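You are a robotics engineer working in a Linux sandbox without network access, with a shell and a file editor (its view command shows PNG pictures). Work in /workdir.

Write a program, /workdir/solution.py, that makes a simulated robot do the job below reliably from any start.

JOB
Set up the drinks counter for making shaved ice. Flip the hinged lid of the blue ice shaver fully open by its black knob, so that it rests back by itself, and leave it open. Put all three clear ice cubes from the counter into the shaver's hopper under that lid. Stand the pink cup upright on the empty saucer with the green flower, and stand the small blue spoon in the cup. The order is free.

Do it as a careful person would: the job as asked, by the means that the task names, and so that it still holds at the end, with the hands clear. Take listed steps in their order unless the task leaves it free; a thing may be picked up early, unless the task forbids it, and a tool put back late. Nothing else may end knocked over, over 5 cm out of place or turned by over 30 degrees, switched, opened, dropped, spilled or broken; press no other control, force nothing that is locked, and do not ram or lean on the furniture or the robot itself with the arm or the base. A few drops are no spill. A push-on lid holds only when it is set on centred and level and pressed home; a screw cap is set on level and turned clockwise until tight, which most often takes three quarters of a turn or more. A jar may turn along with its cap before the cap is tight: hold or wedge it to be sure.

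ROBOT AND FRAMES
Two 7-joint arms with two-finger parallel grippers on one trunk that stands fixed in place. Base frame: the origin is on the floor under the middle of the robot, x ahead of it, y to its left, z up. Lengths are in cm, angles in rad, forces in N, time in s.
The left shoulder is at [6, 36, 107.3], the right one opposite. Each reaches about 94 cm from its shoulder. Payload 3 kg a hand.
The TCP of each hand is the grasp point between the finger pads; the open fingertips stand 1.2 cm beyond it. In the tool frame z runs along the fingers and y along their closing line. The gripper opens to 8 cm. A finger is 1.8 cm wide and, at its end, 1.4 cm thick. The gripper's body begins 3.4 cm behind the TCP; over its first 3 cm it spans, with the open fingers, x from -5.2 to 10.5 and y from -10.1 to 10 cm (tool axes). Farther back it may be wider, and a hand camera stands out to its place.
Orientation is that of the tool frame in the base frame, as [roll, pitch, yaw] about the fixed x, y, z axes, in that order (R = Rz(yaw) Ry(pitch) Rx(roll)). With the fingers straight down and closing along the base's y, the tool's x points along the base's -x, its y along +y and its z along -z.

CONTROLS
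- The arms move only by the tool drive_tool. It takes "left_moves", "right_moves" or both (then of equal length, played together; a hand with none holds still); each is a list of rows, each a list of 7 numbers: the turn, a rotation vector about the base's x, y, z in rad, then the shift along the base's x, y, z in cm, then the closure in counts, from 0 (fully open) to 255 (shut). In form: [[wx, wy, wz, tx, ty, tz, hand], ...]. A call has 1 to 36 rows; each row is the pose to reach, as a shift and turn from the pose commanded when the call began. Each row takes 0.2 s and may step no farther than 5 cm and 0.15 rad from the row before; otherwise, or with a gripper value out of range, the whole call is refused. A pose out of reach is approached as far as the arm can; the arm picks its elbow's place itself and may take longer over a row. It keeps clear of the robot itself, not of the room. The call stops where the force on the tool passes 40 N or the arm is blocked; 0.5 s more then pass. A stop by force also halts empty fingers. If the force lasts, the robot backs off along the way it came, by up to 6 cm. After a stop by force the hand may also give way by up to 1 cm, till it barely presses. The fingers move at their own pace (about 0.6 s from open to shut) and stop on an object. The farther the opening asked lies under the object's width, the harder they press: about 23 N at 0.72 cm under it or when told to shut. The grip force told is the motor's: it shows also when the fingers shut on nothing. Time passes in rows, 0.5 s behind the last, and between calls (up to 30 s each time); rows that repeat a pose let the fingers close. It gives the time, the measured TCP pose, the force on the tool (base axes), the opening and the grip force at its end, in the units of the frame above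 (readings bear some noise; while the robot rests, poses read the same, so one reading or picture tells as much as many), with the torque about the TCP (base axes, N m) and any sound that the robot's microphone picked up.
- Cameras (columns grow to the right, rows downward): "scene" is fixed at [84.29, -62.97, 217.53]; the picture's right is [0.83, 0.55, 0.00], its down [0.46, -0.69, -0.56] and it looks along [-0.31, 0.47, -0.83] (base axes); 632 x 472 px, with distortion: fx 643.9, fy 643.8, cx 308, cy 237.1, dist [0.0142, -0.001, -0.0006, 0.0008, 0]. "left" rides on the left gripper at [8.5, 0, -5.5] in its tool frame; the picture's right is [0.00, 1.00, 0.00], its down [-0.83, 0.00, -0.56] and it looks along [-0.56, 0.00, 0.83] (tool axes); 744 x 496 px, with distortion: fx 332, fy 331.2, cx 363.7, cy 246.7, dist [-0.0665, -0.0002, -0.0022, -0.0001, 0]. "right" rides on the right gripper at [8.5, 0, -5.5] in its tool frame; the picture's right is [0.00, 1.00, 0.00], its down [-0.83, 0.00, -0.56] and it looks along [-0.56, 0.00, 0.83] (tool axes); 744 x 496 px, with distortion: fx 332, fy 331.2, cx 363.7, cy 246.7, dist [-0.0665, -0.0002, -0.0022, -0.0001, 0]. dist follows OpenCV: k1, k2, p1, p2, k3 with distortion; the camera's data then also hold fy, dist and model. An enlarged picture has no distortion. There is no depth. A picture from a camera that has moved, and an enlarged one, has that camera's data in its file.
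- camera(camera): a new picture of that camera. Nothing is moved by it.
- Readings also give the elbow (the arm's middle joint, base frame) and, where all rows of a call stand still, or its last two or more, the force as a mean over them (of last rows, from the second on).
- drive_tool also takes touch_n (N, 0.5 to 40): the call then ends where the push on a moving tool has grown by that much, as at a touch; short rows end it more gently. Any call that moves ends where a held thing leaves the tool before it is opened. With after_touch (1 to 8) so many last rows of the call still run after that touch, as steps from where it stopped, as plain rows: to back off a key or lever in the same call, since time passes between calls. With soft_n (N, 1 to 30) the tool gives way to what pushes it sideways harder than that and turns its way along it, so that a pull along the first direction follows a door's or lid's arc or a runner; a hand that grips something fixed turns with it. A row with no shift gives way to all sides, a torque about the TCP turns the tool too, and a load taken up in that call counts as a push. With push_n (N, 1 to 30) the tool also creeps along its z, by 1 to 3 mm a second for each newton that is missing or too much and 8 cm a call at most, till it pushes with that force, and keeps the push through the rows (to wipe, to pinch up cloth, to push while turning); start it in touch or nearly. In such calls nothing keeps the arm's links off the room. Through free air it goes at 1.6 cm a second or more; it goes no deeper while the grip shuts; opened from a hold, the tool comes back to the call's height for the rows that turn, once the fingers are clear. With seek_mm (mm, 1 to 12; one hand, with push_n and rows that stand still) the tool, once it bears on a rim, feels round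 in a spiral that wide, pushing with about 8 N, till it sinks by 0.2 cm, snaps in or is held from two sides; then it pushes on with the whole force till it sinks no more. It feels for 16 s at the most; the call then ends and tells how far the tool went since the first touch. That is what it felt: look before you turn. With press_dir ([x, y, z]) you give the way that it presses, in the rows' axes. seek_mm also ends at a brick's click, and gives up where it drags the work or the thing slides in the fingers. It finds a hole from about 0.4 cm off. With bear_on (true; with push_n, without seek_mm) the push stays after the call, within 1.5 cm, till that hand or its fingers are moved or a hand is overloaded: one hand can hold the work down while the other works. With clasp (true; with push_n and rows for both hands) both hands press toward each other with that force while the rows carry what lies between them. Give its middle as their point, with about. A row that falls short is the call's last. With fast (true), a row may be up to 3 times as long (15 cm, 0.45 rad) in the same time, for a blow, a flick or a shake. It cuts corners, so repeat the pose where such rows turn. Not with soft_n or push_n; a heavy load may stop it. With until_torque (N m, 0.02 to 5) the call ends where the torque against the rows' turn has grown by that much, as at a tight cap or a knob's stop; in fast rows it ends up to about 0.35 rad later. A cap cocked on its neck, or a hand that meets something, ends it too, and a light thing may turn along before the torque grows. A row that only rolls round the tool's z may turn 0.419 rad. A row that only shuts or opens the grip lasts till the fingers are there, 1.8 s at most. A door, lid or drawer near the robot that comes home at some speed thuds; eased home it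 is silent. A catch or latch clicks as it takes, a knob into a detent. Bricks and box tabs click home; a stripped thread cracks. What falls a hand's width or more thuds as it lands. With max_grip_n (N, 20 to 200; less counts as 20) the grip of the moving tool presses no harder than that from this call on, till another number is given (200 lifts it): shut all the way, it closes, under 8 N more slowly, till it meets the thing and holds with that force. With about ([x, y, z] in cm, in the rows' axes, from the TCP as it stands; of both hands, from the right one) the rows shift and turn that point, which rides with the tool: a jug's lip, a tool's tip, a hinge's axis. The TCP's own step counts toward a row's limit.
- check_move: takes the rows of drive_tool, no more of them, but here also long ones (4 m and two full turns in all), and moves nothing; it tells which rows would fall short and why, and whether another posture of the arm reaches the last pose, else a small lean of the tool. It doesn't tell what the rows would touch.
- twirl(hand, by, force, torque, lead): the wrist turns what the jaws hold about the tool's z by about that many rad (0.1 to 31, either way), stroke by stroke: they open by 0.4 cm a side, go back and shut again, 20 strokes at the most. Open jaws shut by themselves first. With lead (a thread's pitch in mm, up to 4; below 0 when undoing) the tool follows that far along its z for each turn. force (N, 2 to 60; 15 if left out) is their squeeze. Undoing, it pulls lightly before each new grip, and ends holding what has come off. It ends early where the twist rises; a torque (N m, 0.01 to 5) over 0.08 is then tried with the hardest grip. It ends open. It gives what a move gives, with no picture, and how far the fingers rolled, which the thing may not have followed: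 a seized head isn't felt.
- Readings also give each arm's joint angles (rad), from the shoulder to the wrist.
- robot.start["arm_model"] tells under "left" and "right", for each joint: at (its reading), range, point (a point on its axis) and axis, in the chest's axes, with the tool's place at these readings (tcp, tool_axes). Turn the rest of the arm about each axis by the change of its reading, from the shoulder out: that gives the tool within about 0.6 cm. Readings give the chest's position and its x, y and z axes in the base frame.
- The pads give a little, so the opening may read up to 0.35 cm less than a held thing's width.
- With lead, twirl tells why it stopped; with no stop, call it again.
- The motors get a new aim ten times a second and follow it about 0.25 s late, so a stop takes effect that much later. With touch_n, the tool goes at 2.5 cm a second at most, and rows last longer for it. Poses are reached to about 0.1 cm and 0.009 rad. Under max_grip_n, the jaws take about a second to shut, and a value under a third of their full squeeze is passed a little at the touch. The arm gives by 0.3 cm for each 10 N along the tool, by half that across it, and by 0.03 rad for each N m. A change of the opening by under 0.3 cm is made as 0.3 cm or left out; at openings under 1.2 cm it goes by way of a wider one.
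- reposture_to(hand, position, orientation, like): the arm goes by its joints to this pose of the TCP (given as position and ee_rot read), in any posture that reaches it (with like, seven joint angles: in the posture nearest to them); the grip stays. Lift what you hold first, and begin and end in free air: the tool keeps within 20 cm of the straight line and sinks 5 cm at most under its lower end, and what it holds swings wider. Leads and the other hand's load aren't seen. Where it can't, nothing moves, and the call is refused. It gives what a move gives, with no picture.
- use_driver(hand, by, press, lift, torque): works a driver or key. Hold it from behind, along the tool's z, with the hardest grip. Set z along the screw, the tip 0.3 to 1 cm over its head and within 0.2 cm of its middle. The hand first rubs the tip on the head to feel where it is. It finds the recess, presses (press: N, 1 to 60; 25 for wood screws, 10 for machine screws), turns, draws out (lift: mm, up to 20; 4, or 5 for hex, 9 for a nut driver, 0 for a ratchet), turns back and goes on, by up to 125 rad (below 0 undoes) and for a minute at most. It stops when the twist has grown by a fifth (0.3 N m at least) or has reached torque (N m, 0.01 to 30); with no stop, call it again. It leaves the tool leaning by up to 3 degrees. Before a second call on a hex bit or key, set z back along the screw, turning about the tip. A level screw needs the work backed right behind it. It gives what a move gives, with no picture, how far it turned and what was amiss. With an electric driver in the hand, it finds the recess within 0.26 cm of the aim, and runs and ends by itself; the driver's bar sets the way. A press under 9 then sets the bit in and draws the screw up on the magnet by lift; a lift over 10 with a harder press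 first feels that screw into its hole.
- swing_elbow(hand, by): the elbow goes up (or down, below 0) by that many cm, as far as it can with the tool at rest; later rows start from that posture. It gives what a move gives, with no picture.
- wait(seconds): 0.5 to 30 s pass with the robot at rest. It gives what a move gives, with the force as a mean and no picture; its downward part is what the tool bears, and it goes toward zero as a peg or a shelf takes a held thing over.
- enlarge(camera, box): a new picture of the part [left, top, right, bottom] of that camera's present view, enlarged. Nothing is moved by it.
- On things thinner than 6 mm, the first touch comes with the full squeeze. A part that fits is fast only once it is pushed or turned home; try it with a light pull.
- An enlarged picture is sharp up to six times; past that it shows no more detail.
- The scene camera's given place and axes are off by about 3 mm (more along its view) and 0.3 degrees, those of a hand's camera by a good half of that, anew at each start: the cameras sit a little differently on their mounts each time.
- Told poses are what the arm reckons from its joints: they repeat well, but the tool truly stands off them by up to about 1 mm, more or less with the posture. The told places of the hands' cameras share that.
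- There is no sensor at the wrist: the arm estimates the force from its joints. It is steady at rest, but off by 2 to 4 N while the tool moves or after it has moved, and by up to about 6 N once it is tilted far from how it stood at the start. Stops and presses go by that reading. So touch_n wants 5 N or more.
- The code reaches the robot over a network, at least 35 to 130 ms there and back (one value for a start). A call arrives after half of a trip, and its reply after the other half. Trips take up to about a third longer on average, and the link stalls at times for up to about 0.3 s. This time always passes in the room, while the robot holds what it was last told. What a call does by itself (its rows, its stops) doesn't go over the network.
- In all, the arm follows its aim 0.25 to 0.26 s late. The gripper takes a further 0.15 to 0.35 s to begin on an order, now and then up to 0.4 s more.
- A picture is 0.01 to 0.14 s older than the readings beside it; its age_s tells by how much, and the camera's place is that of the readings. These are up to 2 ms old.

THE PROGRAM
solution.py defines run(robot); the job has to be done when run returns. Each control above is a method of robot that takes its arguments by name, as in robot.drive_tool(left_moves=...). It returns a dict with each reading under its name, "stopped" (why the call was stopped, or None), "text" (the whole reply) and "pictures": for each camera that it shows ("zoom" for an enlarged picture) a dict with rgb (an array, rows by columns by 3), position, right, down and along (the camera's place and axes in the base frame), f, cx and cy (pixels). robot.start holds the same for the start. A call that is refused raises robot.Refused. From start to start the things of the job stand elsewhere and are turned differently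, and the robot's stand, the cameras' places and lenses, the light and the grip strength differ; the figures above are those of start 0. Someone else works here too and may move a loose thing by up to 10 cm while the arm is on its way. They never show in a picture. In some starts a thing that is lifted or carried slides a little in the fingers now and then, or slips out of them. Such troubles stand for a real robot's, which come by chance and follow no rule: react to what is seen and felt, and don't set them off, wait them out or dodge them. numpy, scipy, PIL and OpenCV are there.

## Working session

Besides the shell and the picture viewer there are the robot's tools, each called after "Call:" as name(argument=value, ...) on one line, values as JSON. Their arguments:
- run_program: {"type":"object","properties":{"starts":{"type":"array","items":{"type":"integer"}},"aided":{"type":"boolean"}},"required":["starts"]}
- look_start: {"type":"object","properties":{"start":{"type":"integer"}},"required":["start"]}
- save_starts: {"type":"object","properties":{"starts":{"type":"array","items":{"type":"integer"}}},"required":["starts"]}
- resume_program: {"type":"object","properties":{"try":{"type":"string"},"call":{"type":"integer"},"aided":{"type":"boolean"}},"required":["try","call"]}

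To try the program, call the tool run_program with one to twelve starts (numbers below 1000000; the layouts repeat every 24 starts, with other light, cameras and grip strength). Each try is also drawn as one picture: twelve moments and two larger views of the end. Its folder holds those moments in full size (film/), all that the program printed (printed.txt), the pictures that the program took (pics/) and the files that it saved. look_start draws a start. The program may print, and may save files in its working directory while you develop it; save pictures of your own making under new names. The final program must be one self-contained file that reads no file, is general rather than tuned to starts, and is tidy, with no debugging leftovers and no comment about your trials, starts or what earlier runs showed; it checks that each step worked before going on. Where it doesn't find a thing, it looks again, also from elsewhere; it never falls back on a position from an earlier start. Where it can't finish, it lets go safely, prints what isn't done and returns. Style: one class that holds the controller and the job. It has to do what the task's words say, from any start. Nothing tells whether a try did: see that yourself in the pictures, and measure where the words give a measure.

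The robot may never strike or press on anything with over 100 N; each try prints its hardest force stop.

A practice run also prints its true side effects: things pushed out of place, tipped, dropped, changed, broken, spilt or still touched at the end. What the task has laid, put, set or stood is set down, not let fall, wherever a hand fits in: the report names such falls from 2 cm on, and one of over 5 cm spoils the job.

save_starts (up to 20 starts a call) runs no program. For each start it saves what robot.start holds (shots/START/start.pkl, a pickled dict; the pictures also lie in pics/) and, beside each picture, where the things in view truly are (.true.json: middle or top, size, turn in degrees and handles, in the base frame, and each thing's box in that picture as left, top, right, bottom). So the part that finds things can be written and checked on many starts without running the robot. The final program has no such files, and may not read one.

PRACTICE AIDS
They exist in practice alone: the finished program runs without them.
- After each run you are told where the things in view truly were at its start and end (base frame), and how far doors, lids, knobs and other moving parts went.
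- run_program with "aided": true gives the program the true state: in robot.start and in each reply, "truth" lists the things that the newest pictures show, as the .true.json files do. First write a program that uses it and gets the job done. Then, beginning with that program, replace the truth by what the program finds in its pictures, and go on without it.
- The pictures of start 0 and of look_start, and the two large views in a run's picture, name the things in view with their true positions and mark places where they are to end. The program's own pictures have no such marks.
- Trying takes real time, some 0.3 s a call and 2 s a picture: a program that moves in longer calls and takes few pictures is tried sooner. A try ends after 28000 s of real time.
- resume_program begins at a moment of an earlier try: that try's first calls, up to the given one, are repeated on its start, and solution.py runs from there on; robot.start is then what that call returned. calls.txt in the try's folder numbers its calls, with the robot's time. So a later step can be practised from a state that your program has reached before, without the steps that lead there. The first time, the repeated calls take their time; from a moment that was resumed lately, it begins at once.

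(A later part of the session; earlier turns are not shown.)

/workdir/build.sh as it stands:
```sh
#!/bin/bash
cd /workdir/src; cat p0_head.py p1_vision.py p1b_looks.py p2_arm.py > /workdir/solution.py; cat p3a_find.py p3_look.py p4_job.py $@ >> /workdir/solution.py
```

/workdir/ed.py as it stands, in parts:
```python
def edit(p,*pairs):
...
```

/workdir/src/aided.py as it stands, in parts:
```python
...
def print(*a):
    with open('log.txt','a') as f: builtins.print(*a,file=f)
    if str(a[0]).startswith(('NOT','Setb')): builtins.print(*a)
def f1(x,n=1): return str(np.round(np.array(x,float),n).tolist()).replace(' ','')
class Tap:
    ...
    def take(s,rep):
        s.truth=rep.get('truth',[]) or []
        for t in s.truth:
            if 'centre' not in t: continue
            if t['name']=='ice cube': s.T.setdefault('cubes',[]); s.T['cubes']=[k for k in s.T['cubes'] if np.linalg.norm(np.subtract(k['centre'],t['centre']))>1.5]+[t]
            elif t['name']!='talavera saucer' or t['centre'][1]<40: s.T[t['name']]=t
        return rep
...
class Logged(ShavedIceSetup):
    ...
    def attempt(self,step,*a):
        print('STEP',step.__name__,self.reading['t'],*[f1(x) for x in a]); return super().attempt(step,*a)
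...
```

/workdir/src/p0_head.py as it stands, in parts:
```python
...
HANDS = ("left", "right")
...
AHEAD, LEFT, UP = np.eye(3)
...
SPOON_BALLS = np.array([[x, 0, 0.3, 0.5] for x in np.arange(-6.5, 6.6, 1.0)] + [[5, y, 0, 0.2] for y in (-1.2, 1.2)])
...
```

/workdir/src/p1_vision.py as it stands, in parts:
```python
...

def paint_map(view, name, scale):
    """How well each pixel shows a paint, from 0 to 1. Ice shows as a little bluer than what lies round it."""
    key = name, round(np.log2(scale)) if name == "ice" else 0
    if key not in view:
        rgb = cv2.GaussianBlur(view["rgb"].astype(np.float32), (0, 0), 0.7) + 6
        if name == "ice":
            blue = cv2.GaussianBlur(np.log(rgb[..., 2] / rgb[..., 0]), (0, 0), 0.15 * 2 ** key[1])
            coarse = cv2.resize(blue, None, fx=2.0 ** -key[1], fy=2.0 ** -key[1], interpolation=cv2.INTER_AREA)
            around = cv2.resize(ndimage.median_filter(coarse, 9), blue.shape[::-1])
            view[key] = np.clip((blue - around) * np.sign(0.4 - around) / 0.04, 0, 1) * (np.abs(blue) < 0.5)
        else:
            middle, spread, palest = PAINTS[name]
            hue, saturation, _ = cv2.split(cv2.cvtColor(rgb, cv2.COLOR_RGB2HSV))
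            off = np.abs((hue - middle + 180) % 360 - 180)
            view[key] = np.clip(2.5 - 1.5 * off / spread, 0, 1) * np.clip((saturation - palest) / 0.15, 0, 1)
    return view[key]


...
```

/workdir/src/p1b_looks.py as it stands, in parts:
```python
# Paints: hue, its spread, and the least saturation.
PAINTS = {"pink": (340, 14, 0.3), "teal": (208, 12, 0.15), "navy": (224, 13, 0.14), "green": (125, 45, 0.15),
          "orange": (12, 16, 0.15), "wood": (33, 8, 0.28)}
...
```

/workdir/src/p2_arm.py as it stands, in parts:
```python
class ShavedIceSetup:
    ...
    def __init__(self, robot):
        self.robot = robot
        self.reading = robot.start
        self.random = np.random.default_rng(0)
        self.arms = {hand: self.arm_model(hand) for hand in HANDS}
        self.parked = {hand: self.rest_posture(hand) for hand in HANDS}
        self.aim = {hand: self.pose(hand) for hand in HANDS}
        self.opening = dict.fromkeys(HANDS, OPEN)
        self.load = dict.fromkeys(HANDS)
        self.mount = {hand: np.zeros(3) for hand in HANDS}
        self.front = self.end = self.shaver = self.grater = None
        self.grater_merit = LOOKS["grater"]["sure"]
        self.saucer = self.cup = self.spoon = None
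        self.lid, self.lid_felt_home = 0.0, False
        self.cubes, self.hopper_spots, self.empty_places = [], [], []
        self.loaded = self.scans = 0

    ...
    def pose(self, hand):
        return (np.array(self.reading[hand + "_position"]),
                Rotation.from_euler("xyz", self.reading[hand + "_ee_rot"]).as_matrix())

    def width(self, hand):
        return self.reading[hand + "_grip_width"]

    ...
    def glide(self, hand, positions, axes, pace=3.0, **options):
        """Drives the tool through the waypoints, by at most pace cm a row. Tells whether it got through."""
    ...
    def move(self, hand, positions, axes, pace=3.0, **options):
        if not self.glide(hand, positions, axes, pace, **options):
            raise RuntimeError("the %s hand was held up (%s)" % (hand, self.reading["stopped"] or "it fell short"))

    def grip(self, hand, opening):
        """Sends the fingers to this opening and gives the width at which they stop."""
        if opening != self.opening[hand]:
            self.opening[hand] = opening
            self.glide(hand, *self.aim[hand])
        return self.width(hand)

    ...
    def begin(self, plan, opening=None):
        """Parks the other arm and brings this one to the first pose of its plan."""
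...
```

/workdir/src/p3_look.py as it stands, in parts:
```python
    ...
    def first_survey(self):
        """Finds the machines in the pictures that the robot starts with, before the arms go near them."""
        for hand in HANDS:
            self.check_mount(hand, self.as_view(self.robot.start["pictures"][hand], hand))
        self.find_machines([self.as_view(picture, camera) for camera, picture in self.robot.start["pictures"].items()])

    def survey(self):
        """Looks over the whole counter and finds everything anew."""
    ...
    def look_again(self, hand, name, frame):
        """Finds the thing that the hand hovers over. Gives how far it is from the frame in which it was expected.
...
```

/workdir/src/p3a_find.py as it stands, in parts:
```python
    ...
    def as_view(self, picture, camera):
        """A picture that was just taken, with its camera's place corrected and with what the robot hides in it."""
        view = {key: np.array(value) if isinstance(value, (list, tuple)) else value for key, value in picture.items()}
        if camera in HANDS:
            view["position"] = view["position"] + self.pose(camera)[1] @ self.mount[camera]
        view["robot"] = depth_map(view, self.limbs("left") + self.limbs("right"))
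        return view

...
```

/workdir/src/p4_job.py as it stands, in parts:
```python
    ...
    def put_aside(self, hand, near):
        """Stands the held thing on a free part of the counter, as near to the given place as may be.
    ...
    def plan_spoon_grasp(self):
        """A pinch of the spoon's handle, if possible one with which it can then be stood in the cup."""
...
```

Call:
run_program(starts=[173,174,176], aided=true)

```text
start 173: the program ran to its end; ended at 325 s after 176 calls; force stops 0; side effects: none; picture: runs/035_start173/film.png
truly, at the start (base frame, cm): ice shaver lid middle [54.8, -13.0, 116.5], turned to -0.0 degrees (shut 0.0, open 110.0); ice cube middle [50.3, -0.7, 91.3], turned 26.0 degrees; ice cube middle [58.9, 3.4, 91.3], turned 64.0 degrees; ice cube middle [63.0, 12.5, 91.3], turned 85.0 degrees; sundae cup middle [32.3, -25.1, 93.3], turned -4.0 degrees; talavera saucer middle [43.5, 25.0, 91.0], turned 112.0 degrees; enamel spoon middle [38.2, 4.2, 90.2], turned 166.0 degrees; sundae cup top [32.3, -25.1, 90.4], turned -4.0 degrees; ice shaver crank middle [55.0, -23.5, 114.4], turned to 0.0 degrees (shut 0.0, open 360.0); rotary grater crank middle [65.9, 25.0, 110.9], turned to 0.0 degrees (shut 0.0, open 360.0); ice shaver middle [55.0, -13.0, 103.0], turned -90.0 degrees; rotary grater middle [57.5, 25.0, 102.7], turned -90.0 degrees
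truly, at the end (base frame, cm): ice shaver lid middle [62.8, -13.0, 121.9], turned to 110.0 degrees (shut 0.0, open 110.0); ice cube middle [56.3, -13.6, 111.7], turned 59.0 degrees; ice shaver hopper top [55.0, -12.9, 110.4], turned -90.0 degrees; ice cube middle [58.1, -14.4, 114.2], turned -102.0 degrees; ice cube middle [51.5, -13.6, 111.8], turned 156.0 degrees; sundae cup middle [43.5, 24.9, 94.3], turned -4.0 degrees; talavera saucer middle [43.5, 25.0, 91.0], turned 112.0 degrees; enamel spoon middle [41.1, 25.0, 95.9], turned 2.0 degrees; sundae cup top [43.5, 24.9, 91.4], turned -4.0 degrees; ice shaver crank middle [54.9, -23.4, 114.4], turned to -0.2 degrees (shut 0.0, open 360.0)
truly, parts that move: ice shaver lid turns from 0 (shut) to 110 (open) degrees: -0 at the start, -0 to 110 on the way, 110 at the end; ice shaver crank turns from 0 (shut) to 360 (open) degrees: 0 at the start, -0.2 to 0 on the way, -0.2 at the end; rotary grater crank turns from 0 (shut) to 360 (open) degrees: 0 at the start, 0 to 0 on the way, 0 at the end; street window left first slat turns from 0 (shut) to 88 (open) degrees: 0 at the start, 0 to 0 on the way, 0 at the end; street window right first slat turns from 0 (shut) to 88 (open) degrees: 0 at the start, 0 to 0 on the way, 0 at the end; street window right second slat turns from 0 (shut) to 88 (open) degrees: 0 at the start, 0 to 0 on the way, 0 at the end; third drinks drawer slides from 0 (shut) to 340 (open) mm: 0 at the start, 0 to 0 on the way, 0 at the end; fourth drinks drawer slides from 0 (shut) to 340 (open) mm: 0 at the start, 0 to 0 on the way, 0 at the end

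start 174: the program ran to its end; ended at 372 s after 204 calls; force stops 1, the hardest at 40 N; side effects: none; picture: runs/035_start174/film.png
truly, at the start (base frame, cm): ice shaver lid middle [64.8, -8.0, 116.5], turned to -0.0 degrees (shut 0.0, open 110.0); ice cube middle [53.6, 15.6, 91.3], turned -176.0 degrees; ice shaver hopper top [65.0, -8.0, 110.4], turned -90.0 degrees; ice cube middle [65.2, 13.7, 91.3], turned 141.0 degrees; ice cube middle [48.1, 6.7, 91.3], turned -63.0 degrees; sundae cup middle [57.7, -23.6, 93.3], turned 89.0 degrees; talavera saucer middle [53.4, 30.0, 91.0], turned 113.0 degrees; enamel spoon middle [43.4, -13.7, 90.2], turned -177.0 degrees; sundae cup top [57.7, -23.6, 90.4], turned 89.0 degrees
truly, at the end (base frame, cm): ice shaver lid middle [72.9, -7.9, 121.9], turned to 109.3 degrees (shut 0.0, open 110.0); ice cube middle [63.4, -7.1, 111.7], turned 64.0 degrees; ice shaver hopper top [65.1, -8.0, 110.4], turned -89.0 degrees; ice cube middle [67.5, -8.0, 111.7], turned -123.0 degrees; ice cube middle [64.4, -10.5, 111.8], turned -36.0 degrees; sundae cup middle [53.5, 30.0, 94.3], turned 98.0 degrees; talavera saucer middle [53.4, 30.0, 91.0], turned 113.0 degrees; enamel spoon middle [51.1, 30.4, 95.9], turned -3.0 degrees; sundae cup top [53.5, 30.0, 91.4], turned 98.0 degrees
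truly, parts that move: ice shaver lid turns from 0 (shut) to 110 (open) degrees: -0 at the start, -0 to 109.3 on the way, 109.3 at the end; ice shaver crank turns from 0 (shut) to 360 (open) degrees: 0 at the start, 0 to 0 on the way, 0 at the end; rotary grater crank turns from 0 (shut) to 360 (open) degrees: 0 at the start, 0 to 0 on the way, 0 at the end; street window right first slat turns from 0 (shut) to 88 (open) degrees: 0 at the start, 0 to 0 on the way, 0 at the end; street window right second slat turns from 0 (shut) to 88 (open) degrees: 0 at the start, 0 to 0 on the way, 0 at the end; fourth drinks drawer slides from 0 (shut) to 340 (open) mm: 0 at the start, 0 to 0 on the way, 0 at the end; street window left first slat turns from 0 (shut) to 88 (open) degrees: 0 at the start, 0 to 0 on the way, 0 at the end; third drinks drawer slides from 0 (shut) to 340 (open) mm: 0 at the start, 0 to 0 on the way, 0 at the end
Setback: the fingers did not close on the spoon.

start 176: the program ran to its end; ended at 352 s after 200 calls; force stops 2, the hardest at 40 N; side effects: none; picture: runs/035_start176/film.png
truly, at the start (base frame, cm): ice shaver lid middle [68.4, -3.0, 116.5], turned to -0.0 degrees (shut 0.0, open 110.0); ice cube middle [53.9, 6.4, 91.3], turned 178.0 degrees; ice shaver hopper top [68.6, -3.0, 110.4], turned -90.0 degrees; ice cube middle [40.8, 16.5, 91.3], turned -68.0 degrees; ice cube middle [78.8, 23.8, 91.3], turned 36.0 degrees; sundae cup middle [52.1, -18.4, 93.3], turned -85.0 degrees; talavera saucer middle [47.4, 33.0, 91.0], turned -120.0 degrees; enamel spoon middle [65.3, -20.0, 90.2], turned -130.0 degrees; sundae cup top [52.1, -18.4, 90.4], turned -85.0 degrees
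truly, at the end (base frame, cm): ice shaver lid middle [76.4, -3.0, 121.9], turned to 110.0 degrees (shut 0.0, open 110.0); ice cube middle [65.1, -3.4, 111.7], turned -176.0 degrees; ice shaver hopper top [68.6, -3.0, 110.4], turned -90.0 degrees; ice cube middle [71.4, -4.4, 111.8], turned -67.0 degrees; ice cube middle [68.3, -0.9, 111.8], turned -39.0 degrees; sundae cup middle [47.4, 32.8, 94.3], turned -83.0 degrees; talavera saucer middle [47.4, 33.0, 91.0], turned -120.0 degrees; enamel spoon middle [45.1, 32.0, 95.9], turned 18.0 degrees; sundae cup top [47.4, 32.8, 91.4], turned -83.0 degrees
truly, parts that move: ice shaver lid turns from 0 (shut) to 110 (open) degrees: -0 at the start, -0 to 110 on the way, 110 at the end; ice shaver crank turns from 0 (shut) to 360 (open) degrees: -0 at the start, -0 to -0 on the way, 0 at the end; street window right first slat turns from 0 (shut) to 88 (open) degrees: 0 at the start, 0 to 0 on the way, 0 at the end; rotary grater crank turns from 0 (shut) to 360 (open) degrees: 0 at the start, 0 to 0 on the way, 0 at the end; street window left first slat turns from 0 (shut) to 88 (open) degrees: 0 at the start, 0 to 0 on the way, 0 at the end; street window left lever turns from -44 (shut) to 44 (open) degrees: -44 at the start, -44 to -44 on the way, -44 at the end; street window right second slat turns from 0 (shut) to 88 (open) degrees: 0 at the start, 0 to 0 on the way, 0 at the end; fourth drinks drawer slides from 0 (shut) to 340 (open) mm: 0 at the start, 0 to 0 on the way, 0 at the end
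Setback: the fingers did not close on the spoon.
```

```bash
cd /workdir && cp sol_v25.py solution.py; for s in 173 174 176; do echo == $s; grep -n "settle\|Setback\|STEP\|rests\|swing\|width spoon" runs/035_start$s/log.txt | cut -c1-260; done; grep -h "settle" runs/0[23]*/log.txt | grep -v " touch " | cut -c1-110 | awk '{$1="";$2="";$3="";print}' | cut -c1-60 | sed 's/[0-9.]\+/N/g' | sort | uniq -c
```

```text
== 173
2:STEP survey 0.0
4:STEP open_lid 21.9
6:  swing to 113
8:   settle 53.9 right touch [66.3,-12.8,123.8] [65.7,-12.9,124.6] [-1.1,0.4,-2.7] 2.14 []
10:STEP load_ice 59.9
18:STEP load_ice 94.1
26:STEP load_ice 126.4
33:   settle 155.5 right touch [56.9,-13.4,114.7] [56.9,-13.3,115.4] [0.9,-1.2,2.7] 2.74 []
35:STEP set_cup 160.5
40:   settle 195.0 left touch [42.0,21.0,95.6] [42.0,21.0,96.2] [-2.0,0.3,-0.8] 0.5 []
43:STEP stand_spoon 207.1
45:   settle 228.5 left touch [41.8,3.2,90.9] [41.9,3.2,91.4] [-3.2,0.6,-1.3] 2.7 []
46:   rests 0.02 [0.1, -0.2, 0.1] None
47:   width spoon 0.8 231.9
48:   settle 241.0 left touch [32.9,0.8,90.8] [32.8,0.8,91.4] [2.1,-0.5,1.3] 0.8 []
50:STEP stand_spoon 243.4
52:   settle 262.4 right touch [31.7,-0.3,91.0] [31.8,-0.2,91.5] [-0.5,-0.6,-0.1] 2.74 []
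53:   rests 0.04 [1.4, 3.6, 2.5] None
54:   width spoon 0.9 266.0
59:STEP final_look 283.4
63:STEP clear_hands 319.8
== 174
2:STEP survey 0.0
4:STEP open_lid 21.8
6:  swing to 113
8:   settle 55.8 right touch [76.4,-8.2,123.6] [75.9,-8.5,124.0] [-0.1,3.1,1.7] 2.14 []
10:STEP load_ice 63.3
18:STEP load_ice 102.1
26:STEP load_ice 137.5
33:   settle 160.3 right touch [62.5,-8.7,114.2] [62.5,-8.6,115.0] [-0.3,1.8,3.8] 2.75 []
35:STEP set_cup 165.2
40:   settle 194.1 right touch [52.5,25.8,95.5] [52.6,25.8,96.1] [-1.2,1.2,1.3] 0.24 []
43:STEP stand_spoon 201.9
45:   settle 221.2 left touch [47.0,-13.5,90.7] [47.0,-13.6,91.5] [-0.6,-0.1,2.4] 2.75 []
46:   rests 0.3 [0.5, -1.4, 7.9] None
47:Setback: the fingers did not close on the spoon.
48:STEP survey 227.7
50:STEP stand_spoon 246.4
52:   settle 273.2 right touch [49.0,-14.7,90.7] [49.1,-14.7,91.2] [-0.9,1.3,1.1] 2.74 []
53:   rests 0.0 [-1.6, 1.0, 3.6] None
54:   width spoon 0.82 276.6
55:   settle 285.7 right touch [43.0,10.8,90.6] [42.9,10.8,91.2] [-0.2,1.6,3.3] 0.82 []
57:STEP stand_spoon 288.3
59:   settle 306.9 left touch [41.8,11.9,91.0] [41.8,11.9,91.5] [0.3,-1.4,2.6] 2.8 []
60:   rests 0.02 [-1.7, 0.5, 6.2] None
61:   settle 308.8 left stopped in row 1 (left hand): the force on the tool passed its limit at 40 N (the readings [41.8,11.9,91.4] [41.8,11.8,91.5] [-0.2,-1.3,2.1] 0.9 []
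62:   width spoon 0.9 310.2
67:STEP final_look 329.2
71:STEP clear_hands 364.9
== 176
2:STEP survey 0.0
4:STEP open_lid 22.2
6:  swing to 82
9:   settle 67.8 right touch [75.9,-3.1,125.5] [75.5,-3.1,125.5] [-2.6,0.8,-0.6] 0.0 []
11:STEP load_ice 71.4
19:STEP load_ice 101.2
27:STEP load_ice 130.8
34:   settle 160.4 left touch [68.2,-3.7,114.2] [68.1,-3.7,115.4] [0.3,-0.6,3.2] 2.74 []
36:STEP set_cup 165.1
41:   settle 189.7 left touch [47.1,37.1,95.4] [47.2,37.1,96.0] [-0.3,-1.4,1.8] 0.49 []
44:STEP stand_spoon 193.9
46:   settle 209.2 right touch [67.3,-17.7,91.0] [67.3,-17.7,91.5] [0.3,-1.7,1.3] 2.76 []
47:   rests 0.03 [1.1, -0.5, 4.6] None
48:   width spoon 0.76 212.5
49:   settle 221.6 right touch [39.3,0.5,90.9] [39.3,0.5,91.5] [-1.3,1.1,0.4] 0.77 []
51:STEP stand_spoon 224.2
53:   settle 242.0 left touch [37.7,1.9,90.9] [37.7,1.9,91.4] [0.2,-0.4,2.6] 2.69 []
54:   rests 0.03 [-0.5, -0.3, 5.8] None
55:   settle 245.1 left stopped in row 1 (left hand): the force on the tool passed its limit at 40 N (the readings [37.7,1.9,91.2] [37.8,1.8,91.4] [0.0,0.0,1.9] 0.94 []
56:Setback: the fingers did not close on the spoon.
57:STEP survey 247.3
59:STEP stand_spoon 262.8
61:   settle 284.9 left stopped in row 8 (left hand): the force on the tool passed its limit at 40 N (the readings [43.4,7.8,90.9] [43.4,7.8,91.4] [0.3,0.0,2.7] 2.79 []
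62:   rests 0.01 [0.0, 0.4, 5.2] None
63:   width spoon 0.92 288.2
68:STEP final_look 307.7
72:STEP clear_hands 345.6
      1    None [N,-N,N] [N,-N,N] [-N,-N,-N
      2    None [N,-N,N] [N,-N,N] [-N,-N,-N]
      2    None [N,-N,N] [N,-N,N] [-N,N,-N] 
      1    None [N,-N,N] [N,-N,N] [N,-N,-N
      2    None [N,-N,N] [N,-N,N] [N,-N,N]
      2    None [N,-N,N] [N,-N,N] [N,N,-N] N
      1    stopped (left hand): the held thing left the tool; the co
      3    stopped in row N (left hand): the force on the tool passe
      1    stopped in row N (left hand): the held thing left the too
      2    stopped in row N (right hand): the held thing left the to
```

```bash
cd /workdir && diff src_bak24/p4_job.py src/p4_job.py; grep -n "" runs/035_start174/calls.txt | awk '$2>300 && $2<315'; grep "stopped in row" runs/035_*/log.txt | cut -c1-250; ls runs | tail -42 | tr '\n' ' '; cat exp_pinch.py | head -70
```

```text
21,25c21
<             self.glide(hand, positions[grasp] - 0.5 * UP, axes[grasp], 0.2, touch_n=5)
<             touched = self.pose(hand)[0][2] - positions[grasp][2]
<             if touched > 0.3:
<                 raise RuntimeError("the fingers landed on something above the counter")
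<             self.move(hand, positions[grasp] + (touched + 0.06) * UP, axes[grasp])
---
>             self.rest_on_counter(hand, positions[grasp], axes[grasp])
40a37,44
>     def rest_on_counter(self, hand, position, axes):
>         """Feels for the counter near this pose and sets the fingertips lightly on it, so as to pinch a flat thing."""
>         self.glide(hand, position - 0.5 * UP, axes, 0.2, touch_n=5)
>         touched = min(self.pose(hand)[0][2] - position[2], 0.05)
>         self.glide(hand, position + (touched - 0.12) * UP, axes, 0.2, touch_n=12)
>         if self.pose(hand)[0][2] > position[2] + 0.3:
>             raise RuntimeError("the fingers landed on something above the counter")
> 
239,241c243,244
<         trial = {hand: self.plan_release(hand, level, 4.0) for hand in HANDS}
<         good = [hand for hand in HANDS if trial[hand] and trial[hand]["fall"] < 2]
<         good = good or [hand for hand in HANDS if trial[hand]]
---
>         falls = {plan["hand"]: plan["fall"] for plan in (self.plan_release(hand, level) for hand in HANDS) if plan}
>         good = [hand for hand, fall in falls.items() if fall <= max(1.8, min(falls.values()))]
245c248
<             plan = self.plan_release(hand, self.load[hand]["grasp"], 4.5)
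---
>             plan = self.plan_release(hand, self.load[hand]["grasp"])
309c312
<     def plan_release(self, hand, grasp, most_fall):
---
>     def plan_release(self, hand, grasp):
321c324
<         falls = np.arange(most_fall, 0.4, -0.25)
---
>         falls = np.arange(4.0, 0.4, -0.25)
475c478
<     def attempt(self, step):
---
>     def attempt(self, step, *details):
478c481
<             step()
---
>             step(*details)
158:158 301.2 s drive_tool
159:159 304.6 s drive_tool
160:160 306.9 s drive_tool
161:161 307.7 s drive_tool
162:162 308.8 s drive_tool
163:163 310.2 s drive_tool
164:164 312.2 s reposture_to
165:165 313.9 s reposture_to
166:166 314.0 s camera
167:167 314.2 s enlarge
runs/035_start174/log.txt:   settle 308.8 left stopped in row 1 (left hand): the force on the tool passed its limit at 40 N (the readings [41.8,11.9,91.4] [41.8,11.8,91.5] [-0.2,-1.3,2.1] 0.9 []
runs/035_start176/log.txt:   settle 245.1 left stopped in row 1 (left hand): the force on the tool passed its limit at 40 N (the readings [37.7,1.9,91.2] [37.8,1.8,91.4] [0.0,0.0,1.9] 0.94 []
runs/035_start176/log.txt:   settle 284.9 left stopped in row 8 (left hand): the force on the tool passed its limit at 40 N (the readings [43.4,7.8,90.9] [43.4,7.8,91.4] [0.3,0.0,2.7] 2.79 []
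027_start161 027_start162 027_start163 027_start164 027_start165 027_start166 028_start164 028_start165 029_start164 029_start73 029_start80 029_start83 030_start80 031_start80 032_start80 033_start131 033_start139 033_start141 033_start142 033_start147 033_start152 033_start154 033_start157 033_start160 033_start164 033_start80 033_start96 034_start167 034_start168 034_start169 034_start170 034_start171 034_start172 034_start173 034_start174 034_start175 034_start176 034_start177 034_start178 035_start173 035_start174 035_start176 import numpy as np
DZ=OFFSET
def run(robot):
    h='right'
    def show(tag,r): print(tag,round(r['t'],1),r[h+'_position'],r[h+'_contact_force'],r[h+'_grip_width'],r[h+'_grip_force'],r['stopped'] and r['stopped'][:60]); return r
    def go(tag,rows,**k): return show(tag,robot.drive_tool(**{h+'_moves':rows},**k))
    show('start',robot.start)
    op=round(255*(1-2.8/8))
    go('offset',[[0,0,0,0,0,DZ,op]])
    go('close',[[0,0,0,0,0,0,255]])
    go('lift',[[0,0,0,0,0,z,255] for z in (1,2,3,4)])
    show('wait',robot.wait(seconds=1))
    go('lift more',[[0,0,0,-z,0,z,255] for z in (2,4,6,8,10)])
    robot.camera(camera='right')
```

```bash
cd /workdir && for r in 030 031 032; do echo == $r; grep -n "^DZ" runs/${r}_start80/solution.py; cat runs/${r}_start80/printed.txt | cut -c1-200; done; echo; grep -h -B3 "spoon slipped" runs/02[2-9]*/log.txt | cut -c1-200; grep -l "spoon slipped" runs/0[23]*/printed.txt; grep -c "" runs/02[4-7]*/printed.txt | wc -l
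```

```text
== 030
2:DZ=0.06
start 213.2 [67.3, -17.81, 91.58] [-1.3, 1.3, 0.2] 2.76 0.0 stopped in row 9 (right hand): the force on the tool changed
offset 214.1 [67.3, -17.8, 91.58] [-1.4, 1.3, 0.3] 2.76 0.1 None
close 215.6 [67.3, -17.8, 91.58] [-1.5, 1.2, 0.1] 0.76 34.7 None
lift 217.1 [67.29, -17.85, 95.63] [-0.7, -1.2, 1.0] 0.0 27.2 stopped in row 4 (right hand): the held thing left the tool;
wait 218.8 [67.29, -17.85, 95.61] [-0.8, -1.2, 0.9] 0.0 27.3 None
lift more 220.4 [57.29, -17.84, 105.53] [-0.7, -0.3, 0.0] 0.0 27.4 None
== 031
2:DZ=-0.08
start 213.2 [67.3, -17.81, 91.58] [-1.3, 1.3, 0.2] 2.76 0.0 stopped in row 9 (right hand): the force on the tool changed
offset 214.1 [67.3, -17.8, 91.58] [-1.4, 1.4, 2.5] 2.76 0.1 None
close 215.6 [67.29, -17.82, 91.58] [-1.5, 0.2, 4.9] 0.76 34.7 None
lift 217.0 [67.32, -17.78, 95.5] [0.3, -1.1, 1.3] 0.76 35.0 None
wait 218.6 [67.3, -17.82, 95.5] [-0.2, -0.9, 1.3] 0.76 35.1 None
lift more 220.3 [57.28, -17.78, 105.43] [0.3, 0.4, -1.3] 0.74 35.2 None
== 032
2:DZ=-0.08
start 284.6 [37.72, 4.69, 91.91] [-1.3, -2.4, 0.9] 2.81 0.0 stopped in row 5 (right hand): the force on the tool changed
offset 285.4 [37.78, 4.72, 91.83] [-2.1, 0.1, 3.2] 2.81 0.0 None
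close 286.7 [37.78, 4.73, 91.85] [-1.6, -0.6, 1.3] 0.0 26.7 None
lift 288.2 [37.8, 4.7, 95.85] [-1.5, 1.9, 1.5] 0.0 26.7 None
wait 289.8 [37.81, 4.71, 95.84] [-1.5, 1.9, 1.6] 0.0 27.2 None
lift more 291.4 [27.72, 4.71, 105.85] [0.1, -1.1, 0.5] 0.0 26.9 None

   width spoon 1.04 241.4
   settle 242.2 left stopped (left hand): the held thing left the tool; the commanded pose is now the measured  [35.3,18.4,110.4] [30.3,-16.5,95.4] [0.3,1.9,0.4] 0.0 []
   width spoon 0.0 242.2
Setback: the spoon slipped out of the fingers.
--
   settle 213.2 right touch [67.3,-17.8,91.0] [67.3,-17.7,91.6] [-0.6,-1.7,-0.8] 2.76 []
   settle 217.1 right stopped in row 4 (right hand): the held thing left the tool; the commanded pose is now the [67.3,-17.8,95.5] [67.3,-17.8,95.5] [-0.5,-1.0,0.6] 0.0 []
   width spoon 0.0 217.1
Setback: the spoon slipped out of the fingers.
--
   settle 284.5 right touch [37.8,4.7,90.9] [37.8,4.7,91.5] [0.0,-0.7,1.4] 2.76 []
   settle 288.1 right stopped in row 4 (right hand): the held thing left the tool; the commanded pose is now the [37.8,4.7,95.4] [37.8,4.7,95.3] [-3.3,-1.6,0.9] 0.0 []
   width spoon 0.0 288.1
Setback: the spoon slipped out of the fingers.
runs/023_start152/printed.txt
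runs/027_start157/printed.txt
runs/028_start164/printed.txt
runs/029_start80/printed.txt
runs/033_start80/printed.txt
runs/034_start174/printed.txt
18
```

```bash
cd /workdir && cat build.sh ed.py && python3 - <<'E'
from ed import edit
edit('p1_vision.py','''def paint_map(view, name, scale):''','''def white_balance(rgb):
    """Gains for the three colours that give a mostly grey picture the tint in which the paints are described."""
    light = np.log(rgb[np.all((rgb > 25) & (rgb < 245), axis=2)] + 6.0)
    return np.exp(DAYLIGHT - np.median(light - light[:, 1:2], 0)) if len(light) else np.ones(3)


def paint_map(view, name, scale):''')
edit('p1b_looks.py','''# Paints: hue, its spread, and the least saturation.
''','''# The tint of grey things, as logarithms of red, green and blue. Paints: hue, its spread, and the least saturation.
DAYLIGHT = np.array([0.05, 0.0, -0.05])
''')
edit('p2_arm.py','''        self.mount = {hand: np.zeros(3) for hand in HANDS}
''','''        self.mount = {hand: np.zeros(3) for hand in HANDS}
        self.gains = {camera: white_balance(picture["rgb"]) for camera, picture in robot.start["pictures"].items()}
''')
edit('p3a_find.py','''        """A picture that was just taken, with its camera's place corrected and with what the robot hides in it."""
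        view = {key: np.array(value) if isinstance(value, (list, tuple)) else value for key, value in picture.items()}
''','''        """A picture that was just taken, corrected for its camera's tint and place, with what the robot hides in it."""
        view = {key: np.array(value) if isinstance(value, (list, tuple)) else value for key, value in picture.items()}
        view["rgb"] = (view["rgb"] * self.gains[camera]).astype(np.float32)
''')
E
grep -n '"rgb"\]' src/p*.py
cat > src/x2.py <<'E'

class Pinch(Logged):
    def pinch(self,hand,position,axes,offset):
        ev=[]
        def st(tag):
            if 'passed its limit' in str(self.reading['stopped']): ev.append('STOP-'+tag)
        self.glide(hand, position - 0.5 * UP, axes, 0.2, touch_n=5); st('touch')
        z=self.pose(hand)[0][2]; touched=z-position[2]
        if touched>0.3: return 'high',ev,touched
        self.glide(hand, position + (touched + offset) * UP, axes, 0.2); st('rest')
        fz=self.reading[hand+'_contact_force'][2]; ev.append('dz=%.2f f=%.1f'%(self.pose(hand)[0][2]-z,fz))
        w=self.grip(hand,0.0); st('close')
        if not 0.3<w<1.4: return 'miss',ev,touched
        self.glide(hand,position+4*UP,axes,1.5); st('lift')
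        self.glide(hand,[position+8*UP-3*AHEAD,position+4*UP],[axes,axes],3.6)
        if not 0.3<self.width(hand)<1.4: return 'slip',ev,touched
        self.glide(hand,position+(touched+0.1)*UP,axes,1.5)
        self.grip(hand,2.8); st('open')
        self.glide(hand,position+1.2*UP,axes,1.5)
        return 'ok',ev,touched
    def round(self,k):
        if self.spoon is None: raise RuntimeError('no spoon')
        plan=self.plan_spoon_grasp(); hand,_,_=self.begin(plan,2.8); self.look_again(hand,'spoon',plan['frame']); plan=self.plan_spoon_grasp()
        hand,P,A=self.begin(plan,2.8); self.move(hand,P[1:4],A[1:4],1.5,touch_n=8)
        lean=np.degrees(np.arccos(-A[4][2,2]))
        for off in self.random.permutation([0.06,0.02,-0.02,-0.06,-0.12]):
            r,ev,t=self.pinch(hand,P[4],A[4],off)
            print('PINCH',hand,off,r,'lean %.0f'%lean,'touched %.2f'%t,f1(P[4]),*ev)
            if r!='ok':
                self.glide(hand,P[4]+4*UP,A[4],1.5); self.grip(hand,2.8); self.glide(hand,P[0],A[0]); return
        self.move(hand,P[0],A[0])
        hand=self.take("spoon", self.plan_spoon_grasp, (0.3, 1.4), SPOON_BALLS, feel_counter=True)
        self.put_aside(hand,np.array([self.front+self.random.uniform(10,22),self.random.uniform(-20,15)]))
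    def plan_stand(self,hand,grasp): return {'cost':self.random.uniform(0,1.2)}
    def run(self):
        self.first_survey(); self.survey()
        for k in range(9):
            if not self.attempt(self.round,k): self.attempt(self.survey)
def run(robot):
    Pinch(Tap(robot)).run()
E
cat src/aided.py src/x2.py > src/x3.py; ./build.sh x3.py; python3 -c "import solution"
```

```text
#!/bin/bash
cd /workdir/src; cat p0_head.py p1_vision.py p1b_looks.py p2_arm.py > /workdir/solution.py; cat p3a_find.py p3_look.py p4_job.py $@ >> /workdir/solution.py
def edit(p,*pairs):
    p='/workdir/src/'+p; s=open(p).read()
    for a,b in zip(pairs[::2],pairs[1::2]):
        if isinstance(a,tuple):
            i=s.index(a[0]); j=s.index(a[1],i) if a[1] else len(s); s=s[:i]+b+s[j:]
        else:
            assert s.count(a)==1,(s.count(a),a); s=s.replace(a,b)
    open(p,'w').write(s)
src/p1_vision.py:33:        rgb = cv2.GaussianBlur(view["rgb"].astype(np.float32), (0, 0), 0.7) + 6
src/p1_vision.py:55:        red, green, blue = cv2.split(np.log(cv2.GaussianBlur(view["rgb"].astype(np.float32), (0, 0), blur) + 12))
src/p1_vision.py:70:        red, _, blue = cv2.split(np.log(cv2.GaussianBlur(view["rgb"].astype(np.float32), (0, 0), blur) + 12))
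src/p1_vision.py:125:    height, width = view["rgb"].shape[:2]
src/p2_arm.py:14:        self.gains = {camera: white_balance(picture["rgb"]) for camera, picture in robot.start["pictures"].items()}
src/p3_look.py:11:        size = np.array(lens["rgb"].shape[1::-1])
src/p3a_find.py:17:        view["rgb"] = (view["rgb"] * self.gains[camera]).astype(np.float32)
src/p3a_find.py:122:                light = np.log(cv2.GaussianBlur(view["rgb"][..., 1].astype(np.float32), (0, 0), 0.8) + 12)
```

Call:
run_program(starts=[174,176,80,175], aided=true)

```text
start 174: the program ran to its end; ended at 539 s after 362 calls; force stops 7, the hardest at 40 N; side effects: none; picture: runs/036_start174/film.png
truly, at the start (base frame, cm): ice shaver lid middle [64.8, -8.0, 116.5], turned to -0.0 degrees (shut 0.0, open 110.0); ice cube middle [53.6, 15.6, 91.3], turned -176.0 degrees; ice shaver hopper top [65.0, -8.0, 110.4], turned -90.0 degrees; ice cube middle [65.2, 13.7, 91.3], turned 141.0 degrees; ice cube middle [48.1, 6.7, 91.3], turned -63.0 degrees; sundae cup middle [57.7, -23.6, 93.3], turned 89.0 degrees; talavera saucer middle [53.4, 30.0, 91.0], turned 113.0 degrees; enamel spoon middle [43.4, -13.7, 90.2], turned -177.0 degrees; sundae cup top [57.7, -23.6, 90.4], turned 89.0 degrees
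truly, at the end (base frame, cm): ice shaver lid middle [64.8, -8.0, 116.5], turned to -0.0 degrees (shut 0.0, open 110.0); ice cube middle [53.6, 15.6, 91.3], turned -176.0 degrees; ice cube middle [65.2, 13.7, 91.3], turned 141.0 degrees; ice cube middle [48.1, 6.7, 91.3], turned -63.0 degrees; sundae cup middle [57.7, -23.6, 93.3], turned 89.0 degrees; talavera saucer middle [53.4, 30.0, 91.0], turned 113.0 degrees; enamel spoon middle [45.5, -13.7, 90.2], turned -177.0 degrees; sundae cup top [57.7, -23.6, 90.4], turned 89.0 degrees; ice shaver middle [65.0, -8.0, 103.0], turned -90.0 degrees; ice shaver crank middle [65.0, -18.5, 114.4], turned to 0.0 degrees (shut 0.0, open 360.0); fourth drinks drawer middle [54.0, -2.5, 73.6], slid to 0.0 (shut 0.0, open 34.0)
truly, parts that move: ice shaver lid turns from 0 (shut) to 110 (open) degrees: -0 at the start, -0 to -0 on the way, -0 at the end; ice shaver crank turns from 0 (shut) to 360 (open) degrees: 0 at the start, 0 to 0 on the way, 0 at the end; rotary grater crank turns from 0 (shut) to 360 (open) degrees: 0 at the start, 0 to 0 on the way, 0 at the end; fourth drinks drawer slides from 0 (shut) to 340 (open) mm: 0 at the start, 0 to 0 on the way, 0 at the end
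Setback: the spoon slipped out of the fingers.
Setback: the spoon slipped out of the fingers.

start 176: the program ran to its end; ended at 640 s after 437 calls; force stops 4, the hardest at 40 N; side effects: none; picture: runs/036_start176/film.png
truly, at the start (base frame, cm): ice shaver lid middle [68.4, -3.0, 116.5], turned to -0.0 degrees (shut 0.0, open 110.0); ice cube middle [53.9, 6.4, 91.3], turned 178.0 degrees; ice shaver hopper top [68.6, -3.0, 110.4], turned -90.0 degrees; ice cube middle [40.8, 16.5, 91.3], turned -68.0 degrees; ice cube middle [78.8, 23.8, 91.3], turned 36.0 degrees; sundae cup middle [52.1, -18.4, 93.3], turned -85.0 degrees; talavera saucer middle [47.4, 33.0, 91.0], turned -120.0 degrees; enamel spoon middle [65.3, -20.0, 90.2], turned -130.0 degrees; sundae cup top [52.1, -18.4, 90.4], turned -85.0 degrees
truly, at the end (base frame, cm): ice shaver lid middle [68.4, -3.0, 116.5], turned to -0.0 degrees (shut 0.0, open 110.0); ice cube middle [53.9, 6.4, 91.3], turned 178.0 degrees; ice cube middle [40.8, 16.5, 91.3], turned -68.0 degrees; ice cube middle [78.8, 23.8, 91.3], turned 36.0 degrees; sundae cup middle [52.1, -18.4, 93.3], turned -85.0 degrees; talavera saucer middle [47.4, 33.0, 91.0], turned -120.0 degrees; enamel spoon middle [35.1, -5.7, 90.2], turned -40.0 degrees; sundae cup top [52.1, -18.4, 90.4], turned -85.0 degrees; fourth drinks drawer middle [44.0, 2.5, 73.6], slid to 0.0 (shut 0.0, open 34.0); ice shaver middle [68.6, -3.0, 103.0], turned -90.0 degrees; ice shaver crank middle [68.6, -13.5, 114.4], turned to -0.0 degrees (shut 0.0, open 360.0)
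truly, parts that move: ice shaver lid turns from 0 (shut) to 110 (open) degrees: -0 at the start, -0 to -0 on the way, -0 at the end; ice shaver crank turns from 0 (shut) to 360 (open) degrees: -0 at the start, -0 to -0 on the way, -0 at the end; street window right first slat turns from 0 (shut) to 88 (open) degrees: 0 at the start, 0 to 0 on the way, 0 at the end; rotary grater crank turns from 0 (shut) to 360 (open) degrees: 0 at the start, 0 to 0 on the way, 0 at the end; street window left first slat turns from 0 (shut) to 88 (open) degrees: 0 at the start, 0 to 0 on the way, 0 at the end; fourth drinks drawer slides from 0 (shut) to 340 (open) mm: 0 at the start, 0 to 0 on the way, 0 at the end
Setback: the fingers did not close on the spoon.

start 80: the program ran to its end; ended at 678 s after 461 calls; force stops 7, the hardest at 40 N; side effects: none; picture: runs/036_start80/film.png
truly, at the start (base frame, cm): ice shaver lid middle [68.4, -3.0, 116.5], turned to -0.0 degrees (shut 0.0, open 110.0); ice cube middle [53.9, 6.4, 91.3], turned 178.0 degrees; ice shaver hopper top [68.6, -3.0, 110.4], turned -90.0 degrees; ice cube middle [40.8, 16.5, 91.3], turned -68.0 degrees; ice cube middle [78.8, 23.8, 91.3], turned 36.0 degrees; sundae cup middle [52.1, -18.4, 93.3], turned -85.0 degrees; talavera saucer middle [47.4, 33.0, 91.0], turned -120.0 degrees; enamel spoon middle [65.3, -20.0, 90.2], turned -130.0 degrees; sundae cup top [52.1, -18.4, 90.4], turned -85.0 degrees
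truly, at the end (base frame, cm): ice shaver lid middle [68.4, -3.0, 116.5], turned to -0.0 degrees (shut 0.0, open 110.0); ice cube middle [53.9, 6.4, 91.3], turned 178.0 degrees; ice shaver hopper top [68.6, -3.0, 110.4], turned -90.0 degrees; ice cube middle [40.8, 16.5, 91.3], turned -68.0 degrees; ice cube middle [78.8, 23.8, 91.3], turned 36.0 degrees; sundae cup middle [52.1, -18.4, 93.3], turned -85.0 degrees; talavera saucer middle [47.4, 33.0, 91.0], turned -120.0 degrees; enamel spoon middle [35.6, -8.4, 90.2], turned -41.0 degrees; sundae cup top [52.1, -18.4, 90.4], turned -85.0 degrees
truly, parts that move: ice shaver lid turns from 0 (shut) to 110 (open) degrees: -0 at the start, -0 to -0 on the way, -0 at the end; ice shaver crank turns from 0 (shut) to 360 (open) degrees: -0 at the start, -0 to -0 on the way, -0 at the end; street window right first slat turns from 0 (shut) to 88 (open) degrees: 0 at the start, 0 to 0 on the way, 0 at the end; rotary grater crank turns from 0 (shut) to 360 (open) degrees: 0 at the start, 0 to 0 on the way, 0 at the end; street window left first slat turns from 0 (shut) to 88 (open) degrees: 0 at the start, 0 to 0 on the way, 0 at the end; fourth drinks drawer slides from 0 (shut) to 340 (open) mm: 0 at the start, 0 to 0 on the way, 0 at the end
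solution.py:1884: RuntimeWarning: invalid value encountered in arccos
  lean=np.degrees(np.arccos(-A[4][2,2]))
Setback: the fingers did not close on the spoon.

start 175: the program ran to its end; ended at 540 s after 366 calls; force stops 2, the hardest at 40 N; side effects: none; picture: runs/036_start175/film.png
truly, at the start (base frame, cm): ice shaver lid middle [59.8, -8.0, 116.5], turned to -0.0 degrees (shut 0.0, open 110.0); ice cube middle [45.3, 13.3, 91.3], turned -72.0 degrees; ice cube middle [64.3, 7.3, 91.3], turned -89.0 degrees; ice cube middle [37.4, 6.8, 91.3], turned -127.0 degrees; sundae cup middle [48.0, -25.1, 93.3], turned -18.0 degrees; talavera saucer middle [41.5, 29.1, 91.0], turned 165.0 degrees; enamel spoon middle [37.1, -9.5, 90.2], turned -7.0 degrees; sundae cup top [48.0, -25.1, 90.4], turned -18.0 degrees; ice shaver crank middle [60.0, -18.5, 114.4], turned to 0.0 degrees (shut 0.0, open 360.0); rotary grater crank middle [70.9, 30.0, 110.9], turned to 0.0 degrees (shut 0.0, open 360.0); rotary grater middle [62.5, 30.0, 102.7], turned -90.0 degrees; ice shaver middle [60.0, -8.0, 103.0], turned -90.0 degrees
truly, at the end (base frame, cm): ice shaver lid middle [59.8, -8.0, 116.5], turned to -0.0 degrees (shut 0.0, open 110.0); ice cube middle [45.3, 13.3, 91.3], turned -72.0 degrees; ice cube middle [64.3, 7.3, 91.3], turned -89.0 degrees; ice cube middle [37.4, 6.8, 91.3], turned -127.0 degrees; sundae cup middle [48.0, -25.1, 93.3], turned -18.0 degrees; talavera saucer middle [41.5, 29.1, 91.0], turned 165.0 degrees; enamel spoon middle [40.0, -3.9, 90.2], turned -13.0 degrees; sundae cup top [48.0, -25.1, 90.4], turned -18.0 degrees; ice shaver middle [60.0, -8.0, 103.0], turned -90.0 degrees; fourth drinks drawer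 middle [49.0, -2.5, 73.6], slid to 0.0 (shut 0.0, open 34.0); ice shaver crank middle [60.0, -18.5, 114.4], turned to 0.0 degrees (shut 0.0, open 360.0); rotary grater middle [62.5, 30.0, 102.7], turned -90.0 degrees
truly, parts that move: ice shaver lid turns from 0 (shut) to 110 (open) degrees: -0 at the start, -0 to -0 on the way, -0 at the end; ice shaver crank turns from 0 (shut) to 360 (open) degrees: 0 at the start, 0 to 0 on the way, 0 at the end; rotary grater crank turns from 0 (shut) to 360 (open) degrees: 0 at the start, 0 to 0 on the way, 0 at the end; fourth drinks drawer slides from 0 (shut) to 340 (open) mm: 0 at the start, 0 to 0 on the way, 0 at the end
solution.py:1884: RuntimeWarning: invalid value encountered in arccos
  lean=np.degrees(np.arccos(-A[4][2,2]))
Setback: the fingers did not close on the spoon.
```

```bash
cd /workdir && cp sol_v25.py solution.py; grep -h PINCH runs/036_*/log.txt | awk '{s=($0~/STOP-(rest|close|open|lift)/)?"STOP":"-"; t=($0~/STOP-touch/)?"T":"-"; print $3,$4,s,t}' | sort | uniq -c; grep PINCH runs/036_*/log.txt | grep -v " ok " | cut -c10-; echo; grep STOP runs/036_*/log.txt | cut -c10-; echo;  grep -h PINCH runs/036_*/log.txt | awk '{print $6, ($0~/STOP/)?"STOP":$4}' | sort | uniq -c
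```

```text
     23 -0.02 ok - -
      1 -0.02 ok - T
      3 -0.02 slip - -
      1 -0.06 miss - -
      4 -0.06 miss STOP -
     18 -0.06 ok - -
      1 -0.06 ok STOP -
      2 -0.06 slip STOP -
      1 -0.12 miss STOP -
     20 -0.12 ok - -
      1 -0.12 ok STOP -
      3 -0.12 slip STOP -
      1 0.02 miss - -
     23 0.02 ok - -
      2 0.02 ok - T
      2 0.02 slip - -
      1 0.06 miss - -
     24 0.06 ok - -
      1 0.06 ok - T
      2 0.06 slip - -
start174/log.txt:PINCH left 0.02 slip lean 0 touched 0.04 [47.4,-13.6,91.2] dz=0.00 f=1.4
start174/log.txt:PINCH right -0.06 miss lean 0 touched 0.03 [48.1,-13.5,91.2] dz=0.00 f=5.2 STOP-close
start174/log.txt:PINCH right -0.06 miss lean 0 touched 0.02 [48.2,-13.5,91.2] dz=0.00 f=4.9 STOP-close
start174/log.txt:PINCH right -0.12 slip lean 0 touched 0.05 [48.4,-13.6,91.2] dz=-0.03 f=4.0 STOP-close
start174/log.txt:PINCH right -0.12 slip lean 0 touched 0.02 [48.5,-13.6,91.2] dz=-0.01 f=4.5 STOP-close
start174/log.txt:PINCH left -0.02 slip lean 0 touched 0.04 [48.7,-13.6,91.2] dz=0.01 f=1.8
start174/log.txt:PINCH right -0.06 miss lean 0 touched 0.03 [49.1,-13.6,91.2] dz=0.00 f=4.2 STOP-close
start175/log.txt:PINCH left 0.02 miss lean nan touched 0.01 [33.5,-9.0,91.2] dz=0.00 f=2.4
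start175/log.txt:PINCH right 0.06 miss lean 15 touched 0.02 [45.1,-4.4,91.4] dz=0.00 f=0.2
start175/log.txt:PINCH left 0.06 slip lean 12 touched 0.01 [36.7,-9.8,91.4] dz=0.01 f=0.8
start175/log.txt:PINCH right 0.02 slip lean 12 touched 0.03 [36.9,-3.4,91.4] dz=0.00 f=0.6
start175/log.txt:PINCH right 0.06 slip lean 0 touched 0.03 [36.8,-3.2,91.2] dz=0.00 f=1.0
start176/log.txt:PINCH left -0.06 miss lean 0 touched 0.04 [32.8,-2.2,91.2] dz=-0.03 f=3.6 STOP-close
start176/log.txt:PINCH right -0.12 miss lean 0 touched 0.02 [40.5,-4.0,91.2] dz=-0.01 f=3.8 STOP-close
start176/log.txt:PINCH right -0.06 slip lean 0 touched 0.03 [32.9,-2.7,91.2] dz=0.00 f=-0.5 STOP-close
start176/log.txt:PINCH right -0.06 slip lean 12 touched 0.03 [32.1,-3.2,91.4] dz=-0.01 f=1.3 STOP-close
start80/log.txt:PINCH right -0.12 slip lean 0 touched 0.12 [35.6,0.6,91.2] dz=-0.03 f=2.7 STOP-close
start80/log.txt:PINCH left -0.06 miss lean nan touched 0.04 [35.4,0.5,91.2] dz=0.00 f=0.6
start80/log.txt:PINCH left -0.02 slip lean 12 touched 0.05 [32.5,-2.7,91.4] dz=0.01 f=0.3
start80/log.txt:PINCH left -0.02 slip lean 12 touched 0.05 [32.4,-2.7,91.4] dz=0.00 f=0.2

start174/log.txt:PINCH right -0.06 miss lean 0 touched 0.03 [48.1,-13.5,91.2] dz=0.00 f=5.2 STOP-close
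start174/log.txt:PINCH right -0.06 miss lean 0 touched 0.02 [48.2,-13.5,91.2] dz=0.00 f=4.9 STOP-close
start174/log.txt:PINCH right -0.12 slip lean 0 touched 0.05 [48.4,-13.6,91.2] dz=-0.03 f=4.0 STOP-close
start174/log.txt:PINCH right -0.12 slip lean 0 touched 0.02 [48.5,-13.6,91.2] dz=-0.01 f=4.5 STOP-close
start174/log.txt:PINCH right -0.06 miss lean 0 touched 0.03 [49.1,-13.6,91.2] dz=0.00 f=4.2 STOP-close
start175/log.txt:PINCH right 0.06 ok lean 12 touched -0.00 [36.9,-3.4,91.4] STOP-touch dz=0.00 f=0.7
start176/log.txt:PINCH left -0.06 miss lean 0 touched 0.04 [32.8,-2.2,91.2] dz=-0.03 f=3.6 STOP-close
start176/log.txt:PINCH right -0.12 miss lean 0 touched 0.02 [40.5,-4.0,91.2] dz=-0.01 f=3.8 STOP-close
start176/log.txt:PINCH right -0.06 slip lean 0 touched 0.03 [32.9,-2.7,91.2] dz=0.00 f=-0.5 STOP-close
start176/log.txt:PINCH right -0.06 slip lean 12 touched 0.03 [32.1,-3.2,91.4] dz=-0.01 f=1.3 STOP-close
start80/log.txt:PINCH right -0.06 ok lean 0 touched 0.09 [35.6,0.6,91.2] dz=0.00 f=5.0 STOP-close
start80/log.txt:PINCH right -0.12 slip lean 0 touched 0.12 [35.6,0.6,91.2] dz=-0.03 f=2.7 STOP-close
start80/log.txt:PINCH left 0.02 ok lean 12 touched 0.06 [32.4,-2.7,91.4] STOP-touch dz=-0.01 f=0.8
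start80/log.txt:PINCH left -0.12 ok lean 12 touched 0.05 [32.4,-2.7,91.4] STOP-rest dz=0.01 f=1.5
start80/log.txt:PINCH left 0.02 ok lean 12 touched 0.06 [32.6,-5.5,91.4] STOP-touch dz=-0.01 f=0.6
start80/log.txt:PINCH left -0.02 ok lean 12 touched 0.07 [32.6,-5.5,91.4] STOP-touch dz=-0.02 f=0.4

     10 0 STOP
     46 0 ok
      3 0 slip
      6 12 STOP
     42 12 ok
      4 12 slip
      1 15 miss
     10 25 ok
     10 30 ok
      2 nan miss
```

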